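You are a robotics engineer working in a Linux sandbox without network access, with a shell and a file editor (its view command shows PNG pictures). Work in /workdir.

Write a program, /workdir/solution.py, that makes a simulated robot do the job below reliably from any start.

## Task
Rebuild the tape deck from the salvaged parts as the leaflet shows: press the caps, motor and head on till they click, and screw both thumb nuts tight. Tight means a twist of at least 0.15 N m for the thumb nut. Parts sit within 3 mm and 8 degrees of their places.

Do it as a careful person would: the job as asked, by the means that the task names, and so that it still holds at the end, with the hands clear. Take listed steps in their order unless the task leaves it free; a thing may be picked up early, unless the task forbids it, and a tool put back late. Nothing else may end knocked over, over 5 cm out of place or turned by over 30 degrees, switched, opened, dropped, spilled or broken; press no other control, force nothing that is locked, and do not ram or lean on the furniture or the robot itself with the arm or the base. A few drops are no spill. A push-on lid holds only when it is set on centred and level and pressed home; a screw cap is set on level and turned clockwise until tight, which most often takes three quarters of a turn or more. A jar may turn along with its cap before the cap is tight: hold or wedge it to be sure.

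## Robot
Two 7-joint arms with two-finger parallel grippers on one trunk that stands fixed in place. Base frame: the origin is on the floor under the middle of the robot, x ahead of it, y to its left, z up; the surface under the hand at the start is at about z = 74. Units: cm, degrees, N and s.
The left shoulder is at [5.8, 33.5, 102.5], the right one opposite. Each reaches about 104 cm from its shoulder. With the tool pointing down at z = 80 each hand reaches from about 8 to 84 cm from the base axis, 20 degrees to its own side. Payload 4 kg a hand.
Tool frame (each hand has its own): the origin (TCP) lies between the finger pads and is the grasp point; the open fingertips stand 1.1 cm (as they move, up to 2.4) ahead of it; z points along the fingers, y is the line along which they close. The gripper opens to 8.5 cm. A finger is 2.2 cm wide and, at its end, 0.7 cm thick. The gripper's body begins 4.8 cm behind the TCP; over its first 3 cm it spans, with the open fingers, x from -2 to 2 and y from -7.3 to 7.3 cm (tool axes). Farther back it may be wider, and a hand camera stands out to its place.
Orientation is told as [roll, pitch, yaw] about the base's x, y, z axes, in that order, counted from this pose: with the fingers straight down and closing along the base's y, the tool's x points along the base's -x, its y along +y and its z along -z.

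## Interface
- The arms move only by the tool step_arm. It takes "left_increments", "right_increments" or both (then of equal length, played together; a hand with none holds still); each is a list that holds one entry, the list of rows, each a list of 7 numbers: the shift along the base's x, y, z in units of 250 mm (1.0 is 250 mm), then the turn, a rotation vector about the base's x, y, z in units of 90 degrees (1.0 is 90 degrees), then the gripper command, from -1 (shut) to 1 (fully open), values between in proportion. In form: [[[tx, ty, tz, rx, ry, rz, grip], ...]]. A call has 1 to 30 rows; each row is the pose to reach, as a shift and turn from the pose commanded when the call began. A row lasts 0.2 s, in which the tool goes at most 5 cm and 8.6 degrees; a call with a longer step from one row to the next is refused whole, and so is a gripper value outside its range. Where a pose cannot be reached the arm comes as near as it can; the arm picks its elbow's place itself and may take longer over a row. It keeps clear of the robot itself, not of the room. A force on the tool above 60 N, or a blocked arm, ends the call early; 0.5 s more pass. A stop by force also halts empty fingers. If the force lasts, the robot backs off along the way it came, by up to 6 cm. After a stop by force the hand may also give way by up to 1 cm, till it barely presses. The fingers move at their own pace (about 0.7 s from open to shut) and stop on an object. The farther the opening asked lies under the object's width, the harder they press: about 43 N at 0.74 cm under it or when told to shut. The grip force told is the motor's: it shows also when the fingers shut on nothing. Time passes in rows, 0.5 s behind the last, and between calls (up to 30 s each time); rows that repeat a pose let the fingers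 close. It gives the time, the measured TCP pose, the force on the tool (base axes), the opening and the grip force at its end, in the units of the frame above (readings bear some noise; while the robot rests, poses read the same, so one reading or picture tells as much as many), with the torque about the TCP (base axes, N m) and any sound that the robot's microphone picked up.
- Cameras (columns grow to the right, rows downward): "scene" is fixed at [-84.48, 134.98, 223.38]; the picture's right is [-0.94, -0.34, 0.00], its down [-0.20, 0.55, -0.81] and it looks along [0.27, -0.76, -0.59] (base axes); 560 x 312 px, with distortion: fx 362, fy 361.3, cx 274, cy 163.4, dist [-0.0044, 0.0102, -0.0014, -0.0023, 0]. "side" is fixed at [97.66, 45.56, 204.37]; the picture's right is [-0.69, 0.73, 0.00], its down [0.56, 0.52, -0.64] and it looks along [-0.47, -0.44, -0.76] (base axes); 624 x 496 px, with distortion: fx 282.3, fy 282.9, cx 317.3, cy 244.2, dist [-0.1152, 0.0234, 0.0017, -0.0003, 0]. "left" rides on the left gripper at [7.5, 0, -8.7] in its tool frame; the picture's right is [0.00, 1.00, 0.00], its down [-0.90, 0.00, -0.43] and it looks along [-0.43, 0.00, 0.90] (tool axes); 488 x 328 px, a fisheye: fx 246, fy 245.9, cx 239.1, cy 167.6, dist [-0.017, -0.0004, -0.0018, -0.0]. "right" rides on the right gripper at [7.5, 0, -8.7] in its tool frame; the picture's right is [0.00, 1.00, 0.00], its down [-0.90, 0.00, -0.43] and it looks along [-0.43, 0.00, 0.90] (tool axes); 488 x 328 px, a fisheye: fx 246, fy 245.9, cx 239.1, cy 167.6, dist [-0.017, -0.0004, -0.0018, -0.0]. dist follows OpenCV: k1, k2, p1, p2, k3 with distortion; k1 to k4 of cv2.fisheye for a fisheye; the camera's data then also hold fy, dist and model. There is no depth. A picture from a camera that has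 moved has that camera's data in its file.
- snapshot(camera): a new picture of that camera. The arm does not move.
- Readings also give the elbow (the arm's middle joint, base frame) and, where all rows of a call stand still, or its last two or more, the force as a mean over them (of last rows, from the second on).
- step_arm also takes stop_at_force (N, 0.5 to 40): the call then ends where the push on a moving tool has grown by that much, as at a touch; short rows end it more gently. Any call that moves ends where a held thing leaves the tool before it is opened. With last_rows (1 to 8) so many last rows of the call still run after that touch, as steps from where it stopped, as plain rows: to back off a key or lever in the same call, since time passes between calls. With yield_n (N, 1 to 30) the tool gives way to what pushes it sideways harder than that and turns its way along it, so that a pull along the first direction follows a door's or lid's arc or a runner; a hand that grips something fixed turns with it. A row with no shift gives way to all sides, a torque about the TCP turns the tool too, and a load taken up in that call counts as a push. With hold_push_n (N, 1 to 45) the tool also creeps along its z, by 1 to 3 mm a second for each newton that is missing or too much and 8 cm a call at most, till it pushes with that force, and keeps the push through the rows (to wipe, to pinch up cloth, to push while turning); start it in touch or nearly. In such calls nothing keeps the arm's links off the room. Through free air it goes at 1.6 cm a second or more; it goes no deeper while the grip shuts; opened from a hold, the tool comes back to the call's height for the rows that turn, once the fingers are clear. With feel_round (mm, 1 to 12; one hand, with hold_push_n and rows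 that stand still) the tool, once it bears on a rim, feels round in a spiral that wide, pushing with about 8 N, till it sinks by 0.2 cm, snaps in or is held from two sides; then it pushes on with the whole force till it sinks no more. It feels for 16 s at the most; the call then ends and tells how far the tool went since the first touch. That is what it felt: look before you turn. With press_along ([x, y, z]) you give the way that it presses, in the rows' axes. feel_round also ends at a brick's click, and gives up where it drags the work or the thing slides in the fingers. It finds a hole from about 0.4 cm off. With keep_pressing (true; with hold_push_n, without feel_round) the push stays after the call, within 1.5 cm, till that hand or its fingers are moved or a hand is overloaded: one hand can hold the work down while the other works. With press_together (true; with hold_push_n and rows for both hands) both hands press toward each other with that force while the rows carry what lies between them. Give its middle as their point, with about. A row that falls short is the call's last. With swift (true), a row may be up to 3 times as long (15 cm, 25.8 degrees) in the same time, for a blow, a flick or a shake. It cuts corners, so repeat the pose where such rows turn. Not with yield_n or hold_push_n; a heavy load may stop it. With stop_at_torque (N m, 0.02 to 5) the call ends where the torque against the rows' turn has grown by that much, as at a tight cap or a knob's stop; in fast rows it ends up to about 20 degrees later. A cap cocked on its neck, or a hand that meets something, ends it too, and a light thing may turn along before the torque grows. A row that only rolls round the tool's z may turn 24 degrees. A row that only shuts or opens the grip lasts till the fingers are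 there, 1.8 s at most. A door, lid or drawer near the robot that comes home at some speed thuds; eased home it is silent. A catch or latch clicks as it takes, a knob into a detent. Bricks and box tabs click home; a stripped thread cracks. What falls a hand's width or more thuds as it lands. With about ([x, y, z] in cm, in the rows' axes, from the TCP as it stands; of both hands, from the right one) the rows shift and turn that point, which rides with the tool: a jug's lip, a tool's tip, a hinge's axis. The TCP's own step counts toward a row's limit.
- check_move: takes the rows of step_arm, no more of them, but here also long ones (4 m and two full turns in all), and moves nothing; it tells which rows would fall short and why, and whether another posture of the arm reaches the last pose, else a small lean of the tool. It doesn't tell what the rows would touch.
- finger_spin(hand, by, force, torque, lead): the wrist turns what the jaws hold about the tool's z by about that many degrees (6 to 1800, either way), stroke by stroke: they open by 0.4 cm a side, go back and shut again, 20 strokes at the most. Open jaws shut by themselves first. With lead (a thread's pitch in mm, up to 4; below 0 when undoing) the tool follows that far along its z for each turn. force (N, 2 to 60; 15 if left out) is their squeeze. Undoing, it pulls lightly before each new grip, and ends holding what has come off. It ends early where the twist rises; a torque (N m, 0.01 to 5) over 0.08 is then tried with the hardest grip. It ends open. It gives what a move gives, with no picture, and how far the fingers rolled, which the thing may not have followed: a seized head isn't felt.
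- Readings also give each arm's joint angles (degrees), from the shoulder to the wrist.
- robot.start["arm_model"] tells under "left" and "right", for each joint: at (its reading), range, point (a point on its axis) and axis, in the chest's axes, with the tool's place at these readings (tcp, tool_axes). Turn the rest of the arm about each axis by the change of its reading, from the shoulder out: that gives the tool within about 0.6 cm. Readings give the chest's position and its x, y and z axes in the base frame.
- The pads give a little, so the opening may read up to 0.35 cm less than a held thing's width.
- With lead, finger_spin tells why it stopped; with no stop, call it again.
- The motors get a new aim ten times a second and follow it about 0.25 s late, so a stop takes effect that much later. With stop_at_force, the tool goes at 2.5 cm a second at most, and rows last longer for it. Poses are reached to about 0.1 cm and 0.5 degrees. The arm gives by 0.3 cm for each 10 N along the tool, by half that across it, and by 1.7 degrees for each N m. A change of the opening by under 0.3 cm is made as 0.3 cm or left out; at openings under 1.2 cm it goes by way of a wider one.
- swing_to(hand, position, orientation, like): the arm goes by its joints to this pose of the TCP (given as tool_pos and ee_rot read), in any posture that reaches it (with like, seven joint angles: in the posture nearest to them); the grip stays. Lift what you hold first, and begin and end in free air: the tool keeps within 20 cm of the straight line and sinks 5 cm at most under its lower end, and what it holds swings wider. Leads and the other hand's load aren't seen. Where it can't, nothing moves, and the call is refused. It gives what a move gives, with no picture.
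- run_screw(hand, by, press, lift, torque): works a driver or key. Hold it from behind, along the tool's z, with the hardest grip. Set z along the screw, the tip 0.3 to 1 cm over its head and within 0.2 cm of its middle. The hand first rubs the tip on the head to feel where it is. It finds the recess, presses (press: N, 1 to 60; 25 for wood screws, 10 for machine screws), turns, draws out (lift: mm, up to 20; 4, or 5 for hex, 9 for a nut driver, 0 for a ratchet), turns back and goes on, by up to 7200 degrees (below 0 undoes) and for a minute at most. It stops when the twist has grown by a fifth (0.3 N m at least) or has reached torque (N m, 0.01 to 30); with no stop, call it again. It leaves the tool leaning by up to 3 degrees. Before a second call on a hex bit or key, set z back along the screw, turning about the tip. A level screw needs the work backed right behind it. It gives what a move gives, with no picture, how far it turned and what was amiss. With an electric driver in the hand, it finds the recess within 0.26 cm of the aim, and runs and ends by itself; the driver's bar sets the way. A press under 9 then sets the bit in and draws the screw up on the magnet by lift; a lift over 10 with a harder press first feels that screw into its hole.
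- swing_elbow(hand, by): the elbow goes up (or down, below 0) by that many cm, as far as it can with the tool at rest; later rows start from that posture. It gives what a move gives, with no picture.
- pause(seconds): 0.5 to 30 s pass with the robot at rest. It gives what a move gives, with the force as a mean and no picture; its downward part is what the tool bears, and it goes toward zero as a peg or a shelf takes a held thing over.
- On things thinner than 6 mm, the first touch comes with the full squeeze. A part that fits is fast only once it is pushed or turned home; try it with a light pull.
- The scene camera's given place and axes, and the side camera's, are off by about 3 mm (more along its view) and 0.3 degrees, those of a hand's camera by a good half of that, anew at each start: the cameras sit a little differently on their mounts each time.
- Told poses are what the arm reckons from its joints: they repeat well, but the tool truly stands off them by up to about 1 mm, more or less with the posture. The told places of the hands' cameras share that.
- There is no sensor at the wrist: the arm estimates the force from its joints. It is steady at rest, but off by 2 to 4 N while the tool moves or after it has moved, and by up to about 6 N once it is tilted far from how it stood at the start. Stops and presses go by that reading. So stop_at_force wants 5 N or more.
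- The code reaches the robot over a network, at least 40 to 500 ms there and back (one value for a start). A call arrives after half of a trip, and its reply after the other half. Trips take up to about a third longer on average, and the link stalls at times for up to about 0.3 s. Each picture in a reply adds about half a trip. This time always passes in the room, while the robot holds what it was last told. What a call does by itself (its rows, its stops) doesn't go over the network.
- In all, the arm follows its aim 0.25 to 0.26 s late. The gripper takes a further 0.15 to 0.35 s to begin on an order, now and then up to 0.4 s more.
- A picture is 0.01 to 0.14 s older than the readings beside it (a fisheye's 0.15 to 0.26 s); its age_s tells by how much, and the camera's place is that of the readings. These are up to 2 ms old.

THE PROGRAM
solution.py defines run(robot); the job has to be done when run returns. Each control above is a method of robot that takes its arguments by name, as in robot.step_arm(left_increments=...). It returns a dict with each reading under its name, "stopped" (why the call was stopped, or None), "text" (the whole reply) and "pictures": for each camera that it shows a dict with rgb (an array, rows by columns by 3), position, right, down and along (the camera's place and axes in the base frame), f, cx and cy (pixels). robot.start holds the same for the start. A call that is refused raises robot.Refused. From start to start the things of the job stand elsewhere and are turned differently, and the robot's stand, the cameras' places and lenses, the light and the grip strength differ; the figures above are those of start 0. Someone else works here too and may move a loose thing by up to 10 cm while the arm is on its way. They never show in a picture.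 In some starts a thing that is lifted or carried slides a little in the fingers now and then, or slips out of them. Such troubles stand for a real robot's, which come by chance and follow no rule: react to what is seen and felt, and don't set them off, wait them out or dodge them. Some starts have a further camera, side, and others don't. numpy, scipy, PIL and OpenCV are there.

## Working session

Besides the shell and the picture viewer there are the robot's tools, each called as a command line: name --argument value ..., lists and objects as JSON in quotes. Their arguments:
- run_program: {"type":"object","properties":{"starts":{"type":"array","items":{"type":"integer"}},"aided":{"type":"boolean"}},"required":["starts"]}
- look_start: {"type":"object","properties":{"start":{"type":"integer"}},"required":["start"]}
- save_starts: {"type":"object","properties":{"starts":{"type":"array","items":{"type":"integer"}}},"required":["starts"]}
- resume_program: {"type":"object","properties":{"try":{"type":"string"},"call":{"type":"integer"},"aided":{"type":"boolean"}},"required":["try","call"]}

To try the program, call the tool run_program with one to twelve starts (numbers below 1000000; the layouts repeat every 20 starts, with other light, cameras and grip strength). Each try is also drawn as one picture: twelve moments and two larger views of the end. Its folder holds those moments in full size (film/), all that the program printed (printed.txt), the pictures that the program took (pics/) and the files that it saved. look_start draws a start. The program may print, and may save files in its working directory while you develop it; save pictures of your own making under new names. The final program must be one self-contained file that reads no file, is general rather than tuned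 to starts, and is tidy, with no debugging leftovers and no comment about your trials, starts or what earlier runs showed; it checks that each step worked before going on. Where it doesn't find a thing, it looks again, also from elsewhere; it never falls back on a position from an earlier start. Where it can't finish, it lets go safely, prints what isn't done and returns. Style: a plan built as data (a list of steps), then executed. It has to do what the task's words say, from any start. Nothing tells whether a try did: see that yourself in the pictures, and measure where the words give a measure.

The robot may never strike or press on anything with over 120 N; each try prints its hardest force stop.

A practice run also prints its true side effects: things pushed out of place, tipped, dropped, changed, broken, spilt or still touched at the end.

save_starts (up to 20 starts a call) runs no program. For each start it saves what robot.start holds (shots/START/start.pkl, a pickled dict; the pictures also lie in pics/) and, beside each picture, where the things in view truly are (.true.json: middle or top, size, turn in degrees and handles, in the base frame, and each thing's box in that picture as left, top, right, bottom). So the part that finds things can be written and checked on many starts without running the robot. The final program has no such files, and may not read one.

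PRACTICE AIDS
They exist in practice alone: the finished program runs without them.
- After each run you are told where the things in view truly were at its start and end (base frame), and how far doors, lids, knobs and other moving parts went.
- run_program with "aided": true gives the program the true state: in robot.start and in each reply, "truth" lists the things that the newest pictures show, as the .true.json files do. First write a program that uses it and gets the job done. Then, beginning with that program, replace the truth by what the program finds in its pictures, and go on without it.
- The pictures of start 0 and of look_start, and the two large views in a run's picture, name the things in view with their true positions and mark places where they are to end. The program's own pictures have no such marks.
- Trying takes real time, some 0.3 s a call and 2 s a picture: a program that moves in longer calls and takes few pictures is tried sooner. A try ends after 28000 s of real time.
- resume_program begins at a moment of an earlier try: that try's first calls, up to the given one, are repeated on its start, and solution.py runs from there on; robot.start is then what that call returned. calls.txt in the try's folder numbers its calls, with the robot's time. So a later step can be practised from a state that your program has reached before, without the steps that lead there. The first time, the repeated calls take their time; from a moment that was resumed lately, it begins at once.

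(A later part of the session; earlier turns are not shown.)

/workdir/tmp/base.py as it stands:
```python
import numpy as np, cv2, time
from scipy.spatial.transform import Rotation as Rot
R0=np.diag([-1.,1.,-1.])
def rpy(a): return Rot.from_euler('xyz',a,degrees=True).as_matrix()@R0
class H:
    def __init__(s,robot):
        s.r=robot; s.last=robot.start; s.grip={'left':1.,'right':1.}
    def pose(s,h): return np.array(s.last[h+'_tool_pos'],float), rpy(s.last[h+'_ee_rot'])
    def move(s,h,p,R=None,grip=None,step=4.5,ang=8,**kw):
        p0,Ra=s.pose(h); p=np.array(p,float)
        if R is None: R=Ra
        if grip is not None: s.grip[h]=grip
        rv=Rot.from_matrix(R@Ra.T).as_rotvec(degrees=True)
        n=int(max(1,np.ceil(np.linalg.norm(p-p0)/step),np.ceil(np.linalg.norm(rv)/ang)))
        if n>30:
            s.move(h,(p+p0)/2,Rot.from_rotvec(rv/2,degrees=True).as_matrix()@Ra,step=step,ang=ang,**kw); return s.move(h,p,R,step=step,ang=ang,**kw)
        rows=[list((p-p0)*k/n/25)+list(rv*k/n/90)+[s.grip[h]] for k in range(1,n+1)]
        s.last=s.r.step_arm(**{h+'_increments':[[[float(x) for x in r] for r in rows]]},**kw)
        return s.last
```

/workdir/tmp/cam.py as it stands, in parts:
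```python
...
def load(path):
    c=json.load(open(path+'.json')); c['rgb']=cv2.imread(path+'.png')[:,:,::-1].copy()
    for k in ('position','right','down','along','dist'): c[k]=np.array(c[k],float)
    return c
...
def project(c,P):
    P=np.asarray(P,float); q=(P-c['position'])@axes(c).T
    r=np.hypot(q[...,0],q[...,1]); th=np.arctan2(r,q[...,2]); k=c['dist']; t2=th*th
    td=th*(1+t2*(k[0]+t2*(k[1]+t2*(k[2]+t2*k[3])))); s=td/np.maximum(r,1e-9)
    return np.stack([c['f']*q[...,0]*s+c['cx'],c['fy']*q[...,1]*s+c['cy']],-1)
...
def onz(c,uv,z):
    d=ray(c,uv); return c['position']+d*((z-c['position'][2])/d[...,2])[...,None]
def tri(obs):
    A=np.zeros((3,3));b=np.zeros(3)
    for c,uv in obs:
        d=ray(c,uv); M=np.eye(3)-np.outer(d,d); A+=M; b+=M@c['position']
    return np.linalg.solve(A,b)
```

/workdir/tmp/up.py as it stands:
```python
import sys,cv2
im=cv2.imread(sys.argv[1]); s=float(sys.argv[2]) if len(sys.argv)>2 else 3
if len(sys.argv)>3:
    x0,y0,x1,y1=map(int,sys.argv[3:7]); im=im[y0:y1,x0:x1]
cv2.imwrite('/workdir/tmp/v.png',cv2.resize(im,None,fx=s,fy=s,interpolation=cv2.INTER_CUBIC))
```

View /workdir/tmp/v0.png

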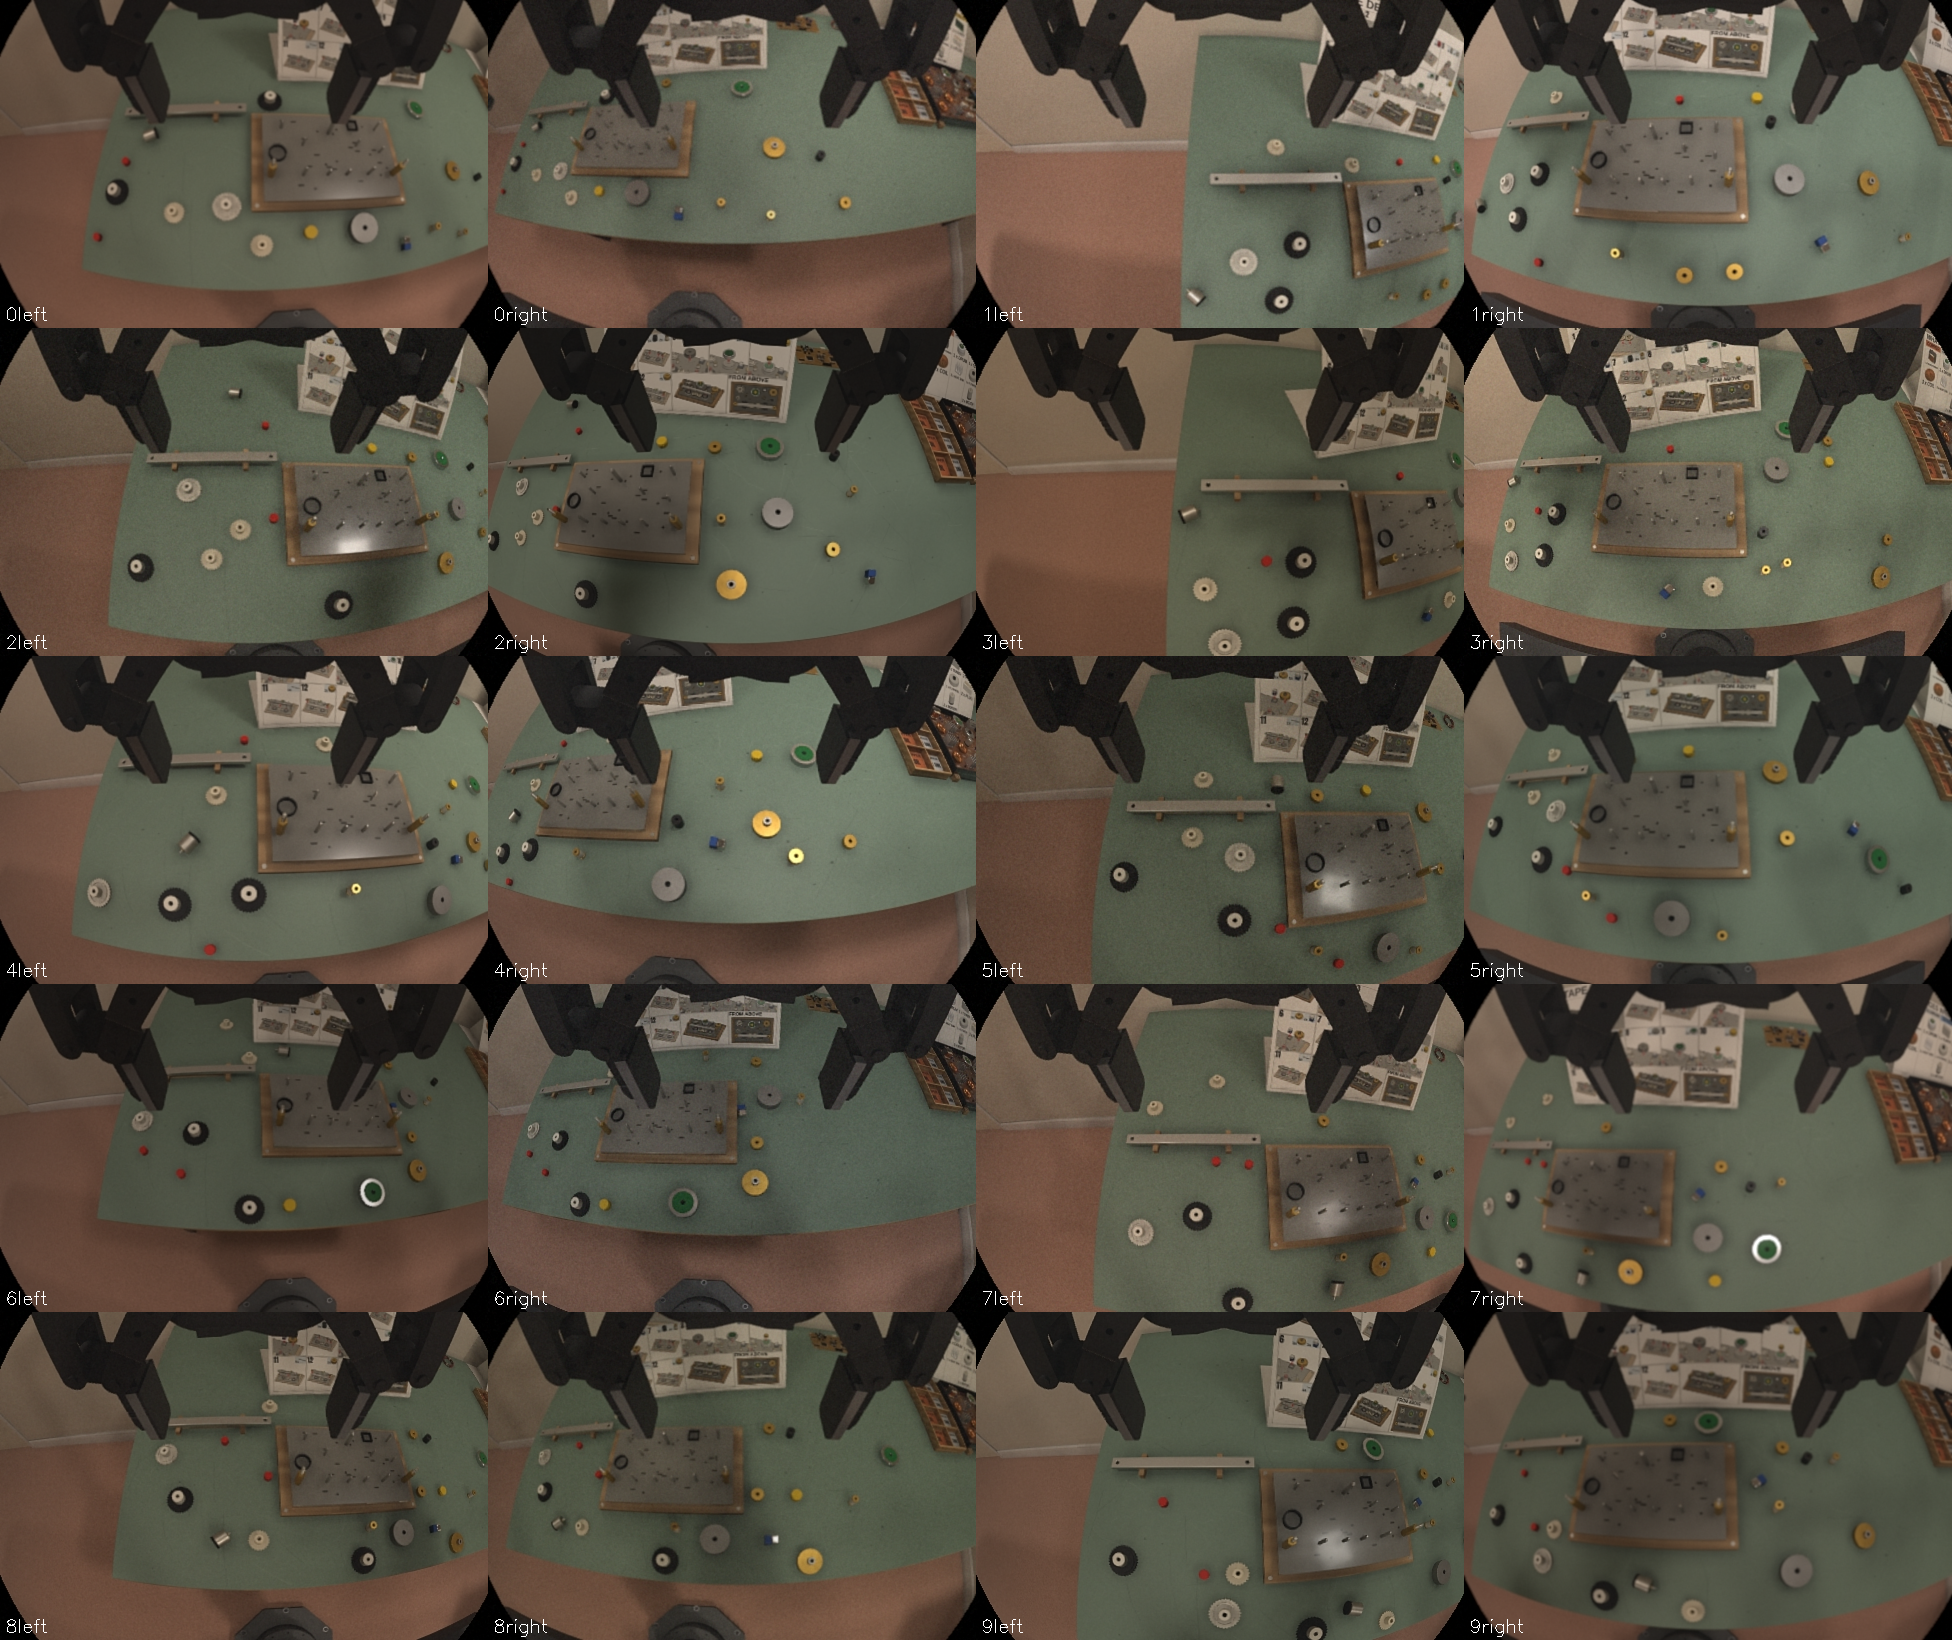

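View /workdir/tmp/v1.png

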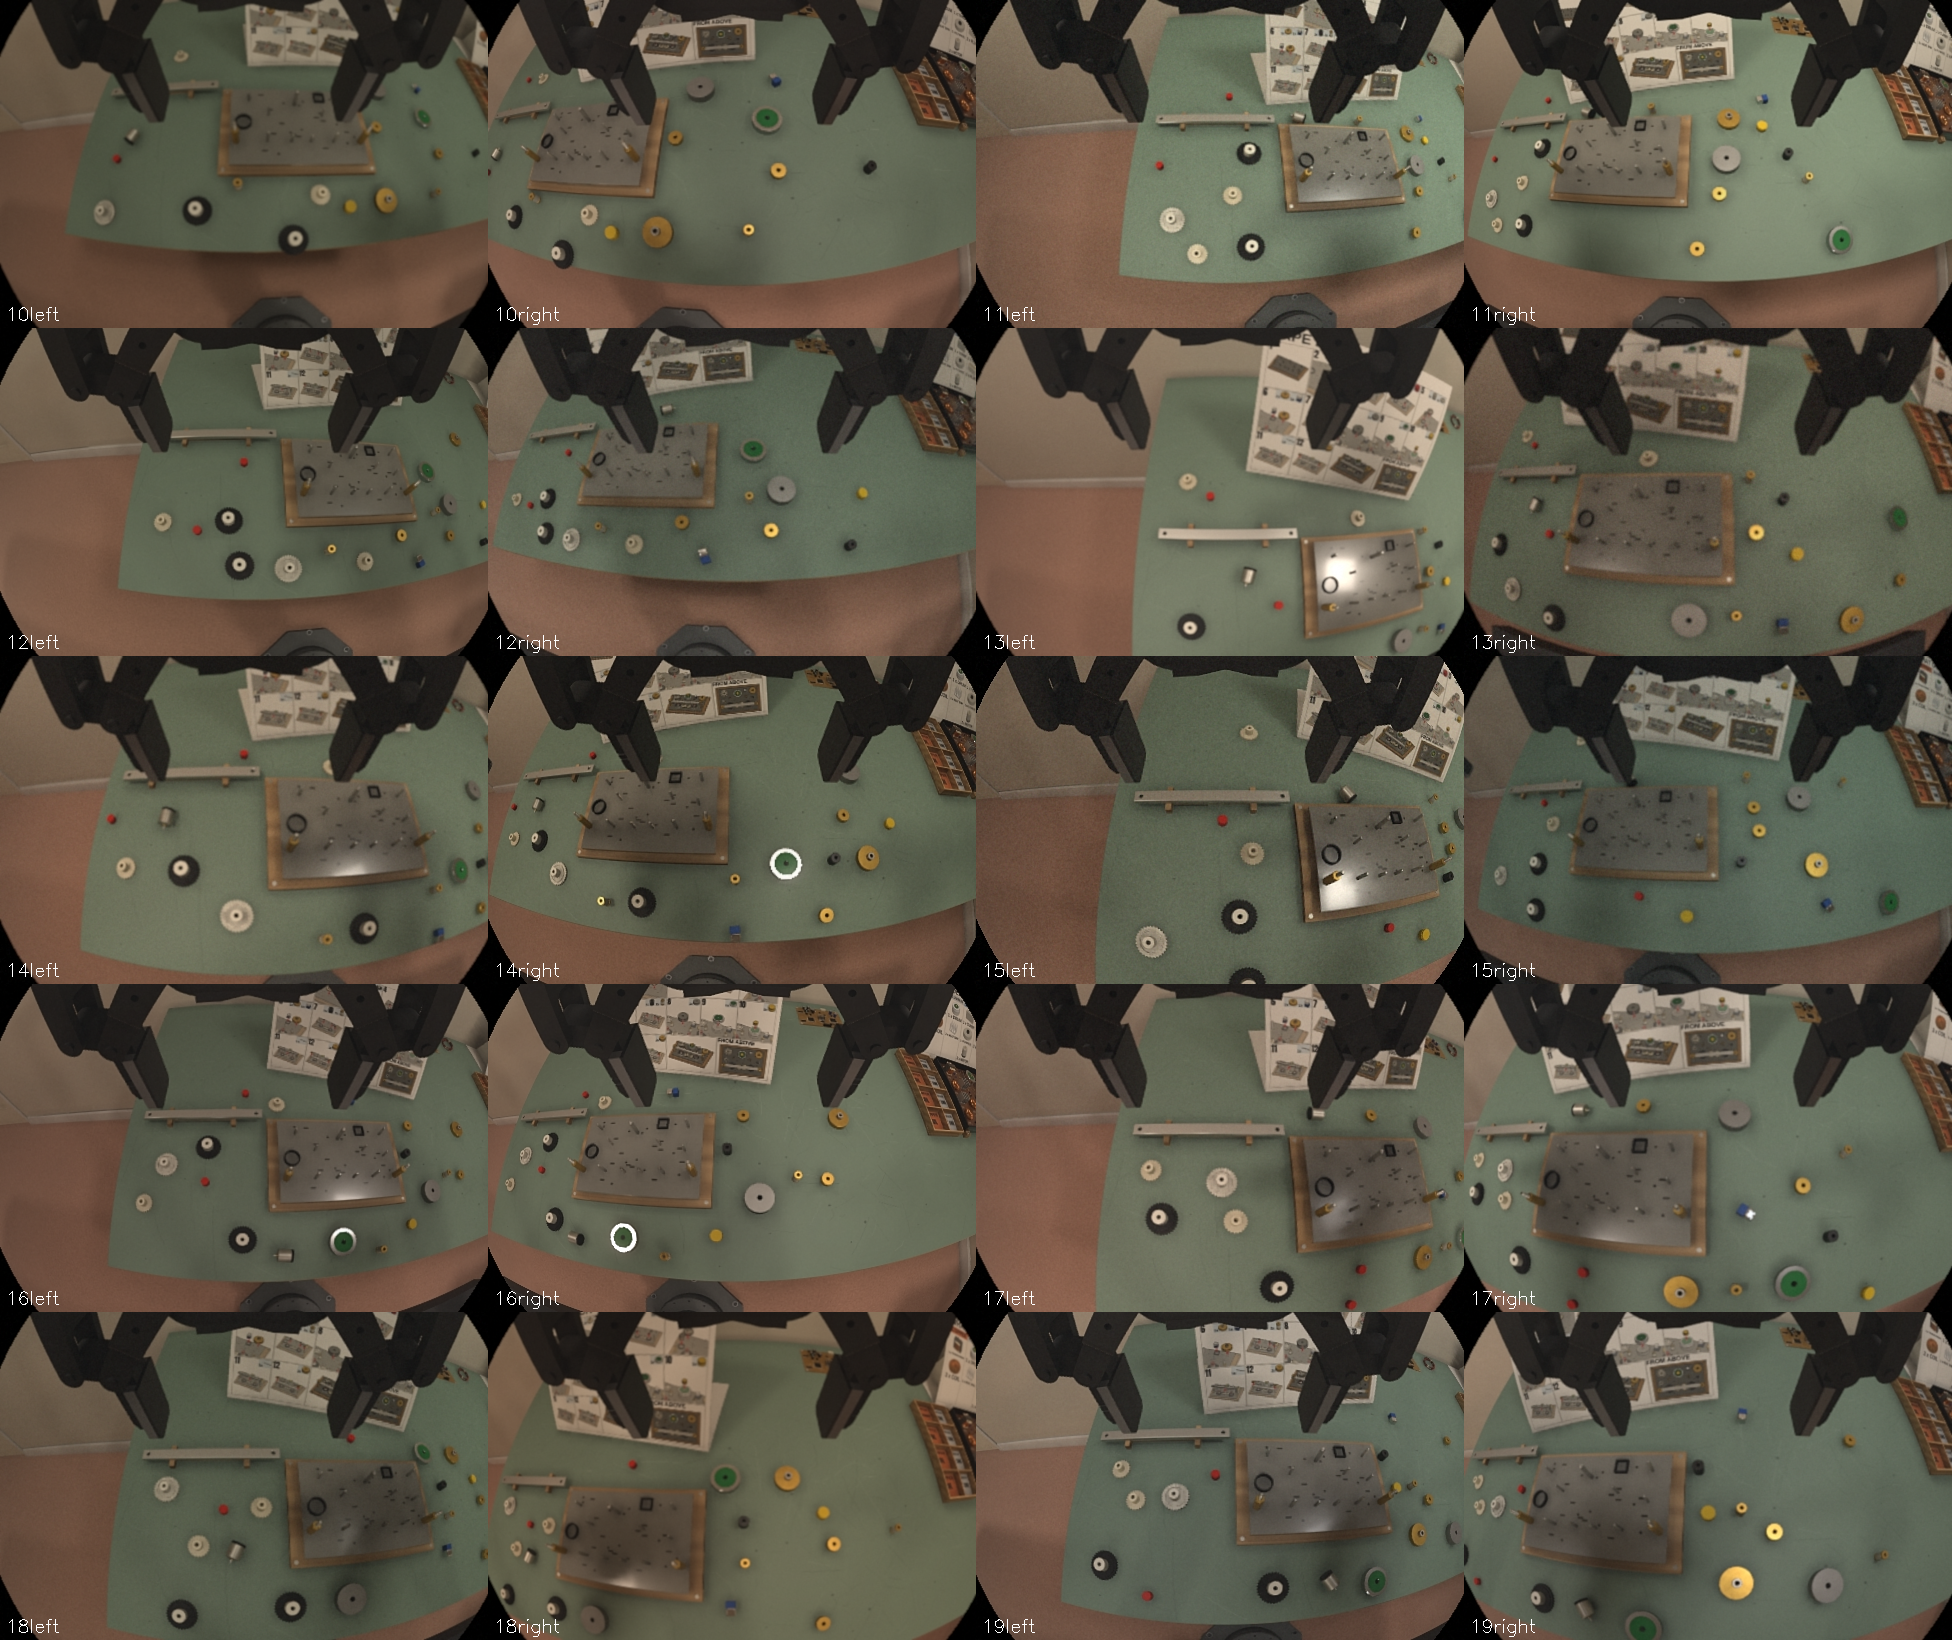

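```bash
cd /workdir; python3 tmp/up.py shots/16/pics/000_right.png 4 180 200 380 328; cp tmp/v.png tmp/v1.png
```

```text
(no output)
```

View /workdir/tmp/v1.png

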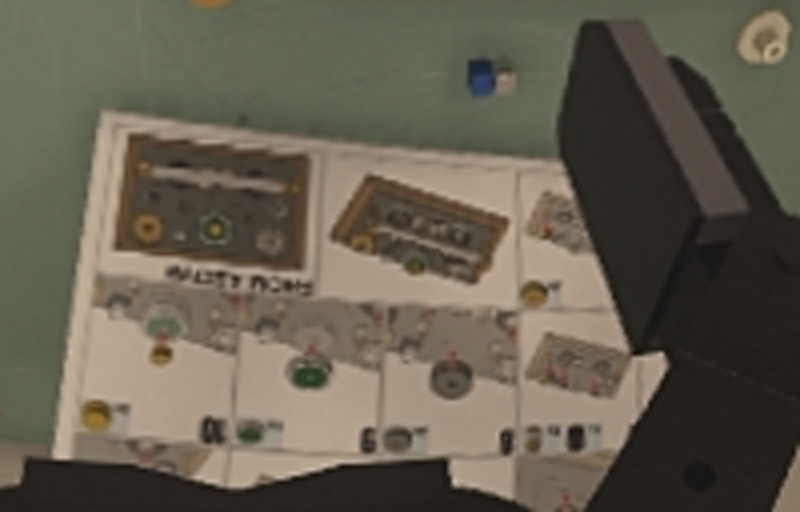

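```bash
cd /workdir/tmp; python3 -c "
from cam import *
a=load('../shots/16/pics/000_right')
print(onz(a,(180+102/4-.5,200+111/4-.5),74),onz(a,(180+560/4-.5,200+160/4-.5),74))
"
cd ..; cat tmp/base.py > solution.py; cat >> solution.py <<'E'
import sys
def run(robot):
    h=H(robot)
    h.move('left',[40,45,112],rpy([0,0,0]))
    h.move('right',[50,-8,105],rpy([0,-30,0]))
    h.move('right',[56,-8,102],rpy([0,-35,0])); robot.pause(seconds=.5); robot.snapshot(camera='right')
    h.move('right',[60,-2,98],rpy([0,-35,0])); robot.pause(seconds=.5); robot.snapshot(camera='right')
    h.move('right',[60,-16,98],rpy([0,-35,0])); robot.pause(seconds=.5); robot.snapshot(camera='right')
E
```

```text
[ 70.41721089 -27.19998234  74.        ] [75.06293393  0.79376163 74.        ]
```

run_program --starts '[16]'

```text
start 16: the program ran to its end; ended at 12 s after 11 calls; force stops 0; side effects: none; picture: runs/004_start16/film.png
truly, at the start (base frame, cm): reel table middle [55.4, 27.1, 75.1], turned 171.0 degrees; idler gear middle [43.1, 39.4, 75.0], turned -92.0 degrees; guide roller middle [33.1, -7.2, 75.2], turned -47.0 degrees; reel table middle [36.9, 19.8, 75.1], turned -82.0 degrees; idler gear middle [66.0, 12.5, 75.0], turned -149.0 degrees; guide roller middle [47.9, -30.6, 75.2], turned 158.0 degrees; cam gear middle [51.4, 35.6, 75.0], turned 39.0 degrees; capstan flywheel middle [61.1, -41.6, 75.1], turned 124.0 degrees; pinch roller middle [53.5, -17.6, 75.0], turned -49.0 degrees; lower drum middle [43.9, -23.5, 74.9], turned -108.0 degrees; upper drum middle [35.6, 1.1, 74.8], turned -23.0 degrees; cross brace middle [62.5, 29.0, 75.8], turned -90.0 degrees; loading motor middle [33.9, 12.6, 75.2], turned 85.0 degrees; audio head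 middle [67.5, -5.0, 74.8], turned 96.0 degrees; drum cap middle [37.3, -15.9, 74.7], turned 133.0 degrees; reel cap middle [47.9, 27.1, 74.6], turned -170.0 degrees
truly, at the end (base frame, cm): reel table middle [55.4, 27.1, 75.1], turned 171.0 degrees; idler gear middle [43.1, 39.4, 75.0], turned -92.0 degrees; guide roller middle [33.1, -7.2, 75.2], turned -47.0 degrees; reel table middle [36.9, 19.8, 75.1], turned -82.0 degrees; idler gear middle [66.0, 12.5, 75.0], turned -149.0 degrees; guide roller middle [47.9, -30.6, 75.2], turned 158.0 degrees; cam gear middle [51.4, 35.6, 75.0], turned 39.0 degrees; capstan flywheel middle [61.1, -41.6, 75.1], turned 124.0 degrees; pinch roller middle [53.5, -17.6, 75.0], turned -49.0 degrees; lower drum middle [43.9, -23.5, 74.9], turned -108.0 degrees; upper drum middle [35.6, 1.1, 74.8], turned -23.0 degrees; cross brace middle [62.5, 29.0, 75.8], turned -90.0 degrees; loading motor middle [33.9, 12.6, 75.2], turned 85.0 degrees; audio head middle [67.5, -5.0, 74.8], turned 96.0 degrees; drum cap middle [37.3, -15.9, 74.7], turned 133.0 degrees; reel cap middle [47.9, 27.1, 74.6], turned -170.0 degrees
```

```bash
cd /workdir; ls runs/004_start16/pics; python3 -c "
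import cv2,numpy as np,glob
fs=sorted(glob.glob('runs/004_start16/pics/*_right.png'))[1:]
ims=[cv2.rotate(cv2.resize(cv2.imread(f),None,fx=2,fy=2,interpolation=cv2.INTER_CUBIC),cv2.ROTATE_180) for f in fs]
ims.append(ims[0]*0)
cv2.imwrite('tmp/v.png',np.vstack([np.hstack(ims[:2]),np.hstack(ims[2:])]))"
```

```text
000_left.json
000_left.png
000_right.json
000_right.png
000_scene.json
000_scene.png
000_side.json
000_side.png
006_right.json
006_right.png
009_right.json
009_right.png
013_right.json
013_right.png
```

View /workdir/tmp/v.png

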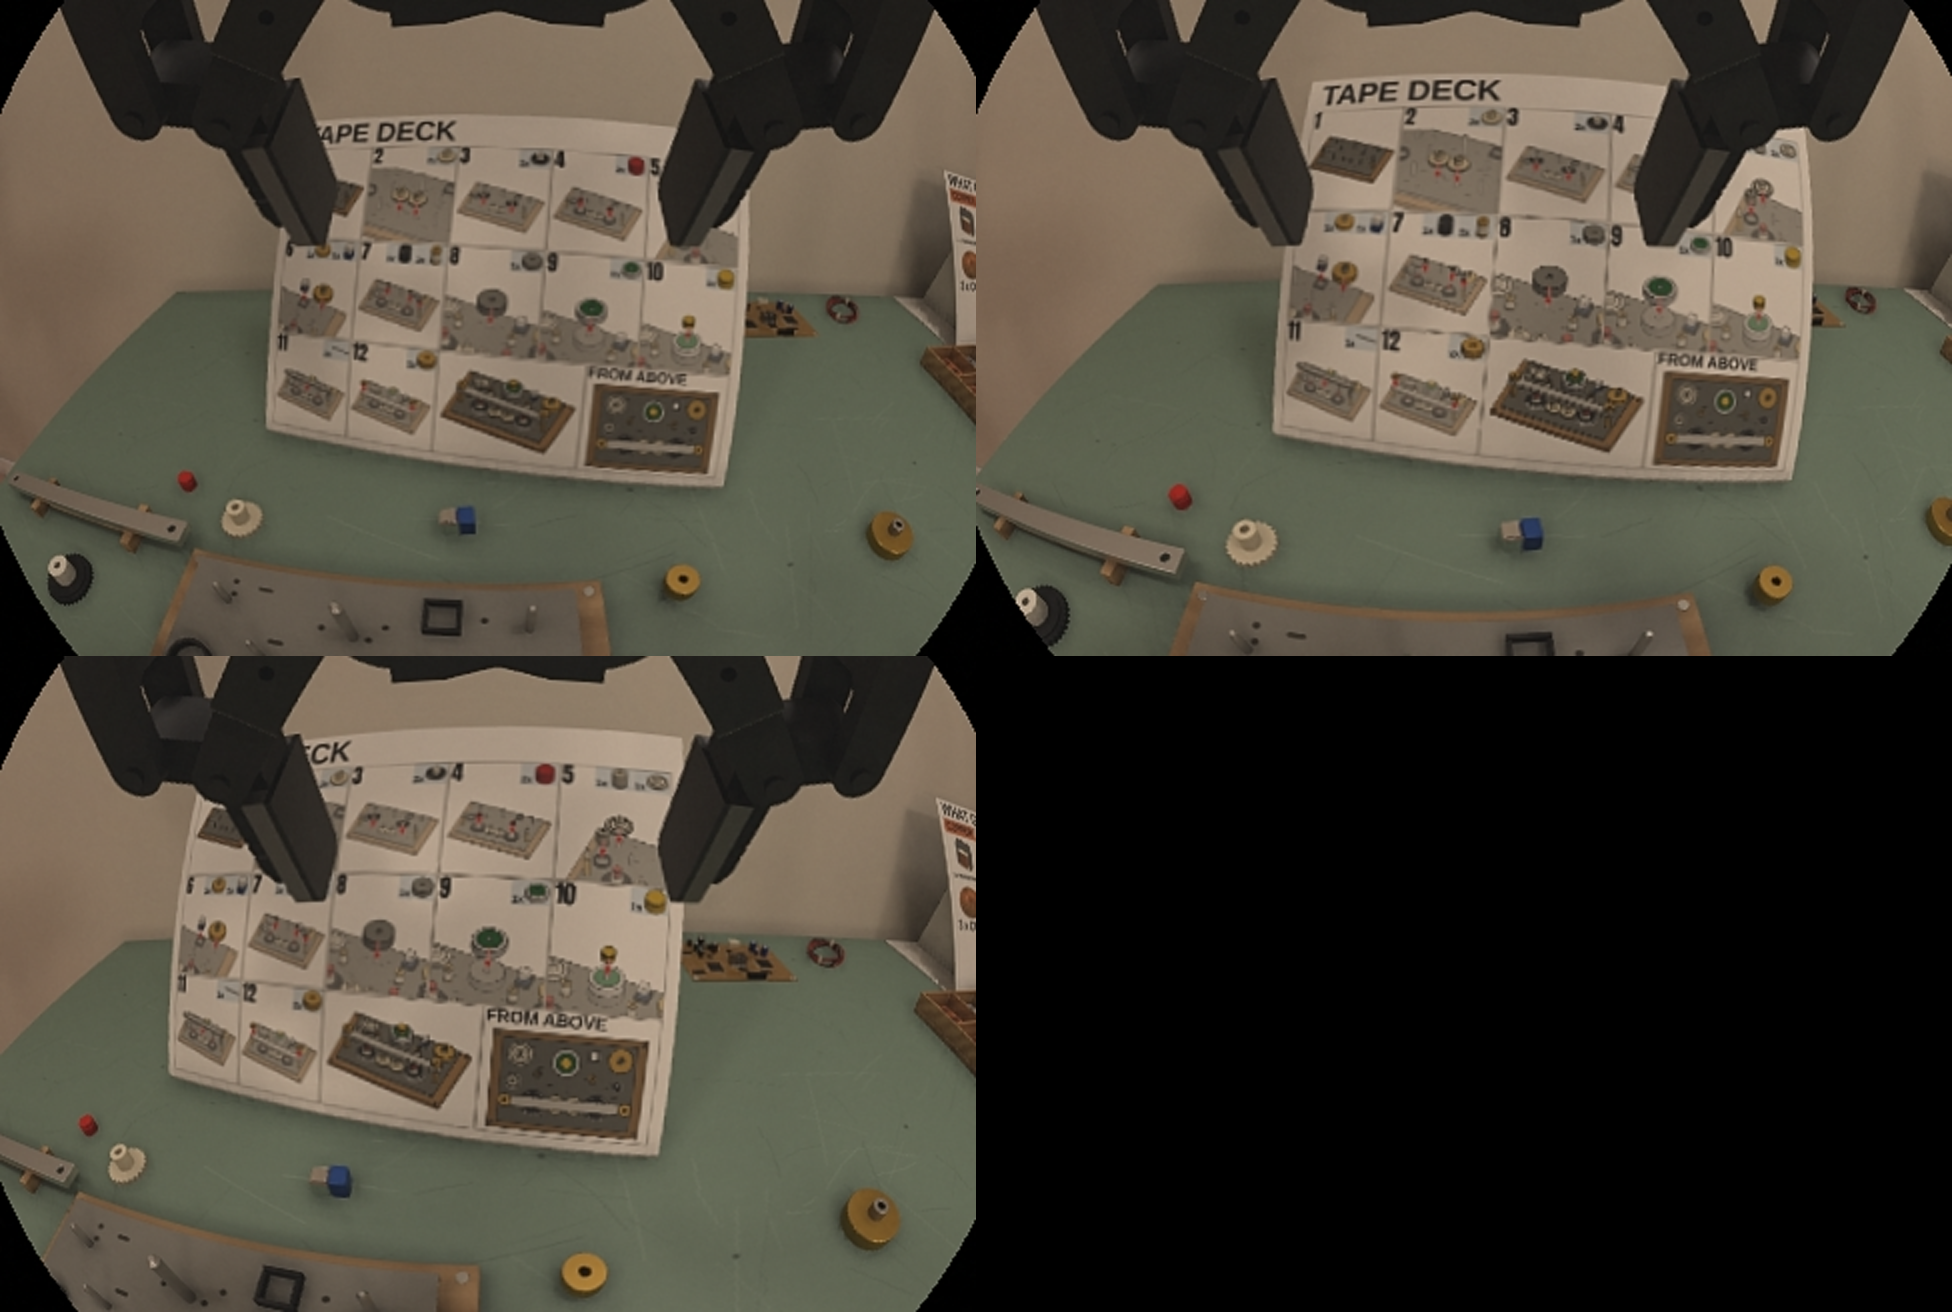

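```bash
cd /workdir/tmp; python3 -c "
from cam import *
a,b,c=[load('../runs/004_start16/pics/%s_right'%n) for n in ('006','009','013')]
f=lambda x,y:(487.5-(x%976+.5)/2,327.5-(y%656+.5)/2)
BL=tri([(a,f(266,428)),(b,f(1273,432)),(c,f(168,1074))]);BR=tri([(a,f(723,486)),(b,f(1792,479)),(c,f(659,1156))]);TR=tri([(b,f(1804,128)),(c,f(682,738))])
print(BL,BR,TR,np.linalg.norm(BL-BR),np.linalg.norm(TR-BR))
"
cd ..; cat tmp/base.py > solution.py; cat >> solution.py <<'E'
def run(robot):
    h=H(robot)
    h.move('left',[40,45,112],rpy([0,0,0]))
    h.move('right',[50,-8,105],rpy([0,-30,0]))
    BL=np.array([77.5,14.3,74.]);BR=np.array([70.4,-27.2,74.])
    u=(BR-BL)/np.linalg.norm(BR-BL); back=np.cross([0,0,1],u); 
    v=back*np.sin(np.radians(30))+np.array([0,0,np.cos(np.radians(30))]); n=np.cross(u,v)
    yaw=np.degrees(np.arctan2(back[1],back[0]))
    R=rpy([0,-35,yaw]); print(u,back,v,n,yaw)
    for j,vv in enumerate([23.5,14.5,6]):
        us=[4.5,12.5,21,29.5,37.5]
        for uu in (us if j%2==0 else us[::-1]):
            cam=BL+u*uu+v*vv+n*16
            p=cam-R@np.array([7.5,0,-8.7])
            r=h.move('right',p,R,stop_at_force=8 if (j,uu)==(0,4.5) else None) if (j,uu)==(0,4.5) else h.move('right',p,R)
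            print(p,r['right_tool_pos'],r['stopped'])
            robot.pause(seconds=.5); robot.snapshot(camera='right')
E
```

```text
[76.58553088 14.12057346 74.94779275] [ 69.84403228 -27.12968242  74.57550629] [ 83.33914639 -29.09044764  99.96486859] 41.79916279946973 28.819826910683087
```

```bash
cd /workdir; sed -i 's/BL=np.array(\[77.5,14.3,74.\]);BR=np.array(\[70.4,-27.2,74.\])/BL=np.array([76.3,14.2,74.4]);BR=np.array([69.7,-27.1,74.4])/; s/np.radians(30)/np.radians(28)/g; s/n\*16/n*15.5/' solution.py; grep -n "BL=" solution.py
```

```text
24:    BL=np.array([76.3,14.2,74.4]);BR=np.array([69.7,-27.1,74.4])
```

run_program --starts '[16]'

```text
start 16: the program ran to its end; ended at 60 s after 47 calls; force stops 0; side effects: none; picture: runs/005_start16/film.png
truly, at the start (base frame, cm): reel table middle [55.4, 27.1, 75.1], turned 171.0 degrees; idler gear middle [43.1, 39.4, 75.0], turned -92.0 degrees; guide roller middle [33.1, -7.2, 75.2], turned -47.0 degrees; reel table middle [36.9, 19.8, 75.1], turned -82.0 degrees; idler gear middle [66.0, 12.5, 75.0], turned -149.0 degrees; guide roller middle [47.9, -30.6, 75.2], turned 158.0 degrees; cam gear middle [51.4, 35.6, 75.0], turned 39.0 degrees; capstan flywheel middle [61.1, -41.6, 75.1], turned 124.0 degrees; pinch roller middle [53.5, -17.6, 75.0], turned -49.0 degrees; lower drum middle [43.9, -23.5, 74.9], turned -108.0 degrees; upper drum middle [35.6, 1.1, 74.8], turned -23.0 degrees; cross brace middle [62.5, 29.0, 75.8], turned -90.0 degrees; loading motor middle [33.9, 12.6, 75.2], turned 85.0 degrees; audio head middle [67.5, -5.0, 74.8], turned 96.0 degrees; drum cap middle [37.3, -15.9, 74.7], turned 133.0 degrees; reel cap middle [47.9, 27.1, 74.6], turned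 -170.0 degrees
truly, at the end (base frame, cm): reel table middle [55.4, 27.1, 75.1], turned 171.0 degrees; idler gear middle [43.1, 39.4, 75.0], turned -92.0 degrees; guide roller middle [33.1, -7.2, 75.2], turned -47.0 degrees; reel table middle [36.9, 19.8, 75.1], turned -82.0 degrees; idler gear middle [66.0, 12.5, 75.0], turned -149.0 degrees; guide roller middle [47.9, -30.6, 75.2], turned 158.0 degrees; cam gear middle [51.4, 35.6, 75.0], turned 39.0 degrees; capstan flywheel middle [61.1, -41.6, 75.1], turned 124.0 degrees; pinch roller middle [53.5, -17.6, 75.0], turned -49.0 degrees; lower drum middle [43.9, -23.5, 74.9], turned -108.0 degrees; upper drum middle [35.6, 1.1, 74.8], turned -23.0 degrees; cross brace middle [62.5, 29.0, 75.8], turned -90.0 degrees; loading motor middle [33.9, 12.6, 75.2], turned 85.0 degrees; audio head middle [67.5, -5.0, 74.8], turned 96.0 degrees; drum cap middle [37.3, -15.9, 74.7], turned 133.0 degrees; reel cap middle [47.9, 27.1, 74.6], turned -170.0 degrees
[-0.157804   -0.98747045  0.        ] [ 0.98747045 -0.157804    0.        ] [ 0.4635893  -0.07408449  0.88294759] [-0.87188466  0.13933266  0.46947156] -9.079455166391913
[83.96427271  8.4181026  99.60127814] [79.5, 6.23, 100.16] None
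[82.70184075  0.51833896 99.60127814] [82.73, 0.56, 99.63] None
[81.36050679 -7.8751599  99.60127814] [81.36, -7.79, 99.68] None
[ 80.01917283 -16.26865877  99.60127814] [80.01, -16.35, 99.6] None
[ 78.75674087 -24.16842241  99.60127814] [78.84, -24.11, 99.46] None
[ 74.58443719 -23.50166201  91.65474981] [74.54, -23.65, 91.72] None
[ 75.84686915 -15.60189837  91.65474981] [75.89, -15.7, 91.72] None
[77.18820311 -7.20839951 91.65474981] [77.12, -7.16, 91.56] None
[78.52953707  1.18509936 91.65474981] [78.59, 1.28, 91.71] None
[79.79196903  9.084863   91.65474981] [79.74, 9.0, 91.72] None
[75.85146     9.71458115 84.14969527] [75.89, 9.75, 84.15] None
[74.58902804  1.81481751 84.14969527] [74.55, 1.94, 83.87] None
[73.24769408 -6.57868136 84.14969527] [73.29, -6.61, 84.33] None
[ 71.90636012 -14.97218022  84.14969527] [71.82, -14.87, 84.15] None
[ 70.64392816 -22.87194386  84.14969527] [70.71, -23.03, 84.12] None
```

```bash
cd /workdir/tmp; cat > leaf.py <<'E'
from cam import *
import glob
fs=sorted(glob.glob('../runs/005_start16/pics/*_right.png'))[1:]
BL=np.array([76.3,14.2,74.4]);BR=np.array([69.7,-27.1,74.4])
u=(BR-BL)/np.linalg.norm(BR-BL); back=np.cross([0,0,1],u)
v=back*np.sin(np.radians(28))+np.array([0,0,np.cos(np.radians(28))])
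out={}
i=0
for j,vv in enumerate([23.5,14.5,6]):
    us=[4.5,12.5,21,29.5,37.5]
    for k in (range(5) if j%2==0 else range(4,-1,-1)):
        c=load(fs[i][:-4]); i+=1
        X,Y=np.meshgrid(np.linspace(-5.2,5.2,640),np.linspace(4.2,-6.2,640))
        P=BL+u*(us[k]+X)[...,None]+v*(vv+Y)[...,None]
        m=project(c,P).astype(np.float32)
        im=cv2.remap(c['rgb'][:,:,::-1],m[...,0],m[...,1],cv2.INTER_LANCZOS4)
        out[j,k]=np.clip(im*1.45,0,255).astype(np.uint8)
L=[out[j,k] for j in range(3) for k in range(5)]+[out[0,0]*0]*3
for n in range(3):
    q=L[6*n:6*n+6]; cv2.imwrite(f'v{n}.png',np.vstack([np.hstack(q[:3]),np.hstack(q[3:])]))
E
python3 leaf.py
```

```text
(no output)
```

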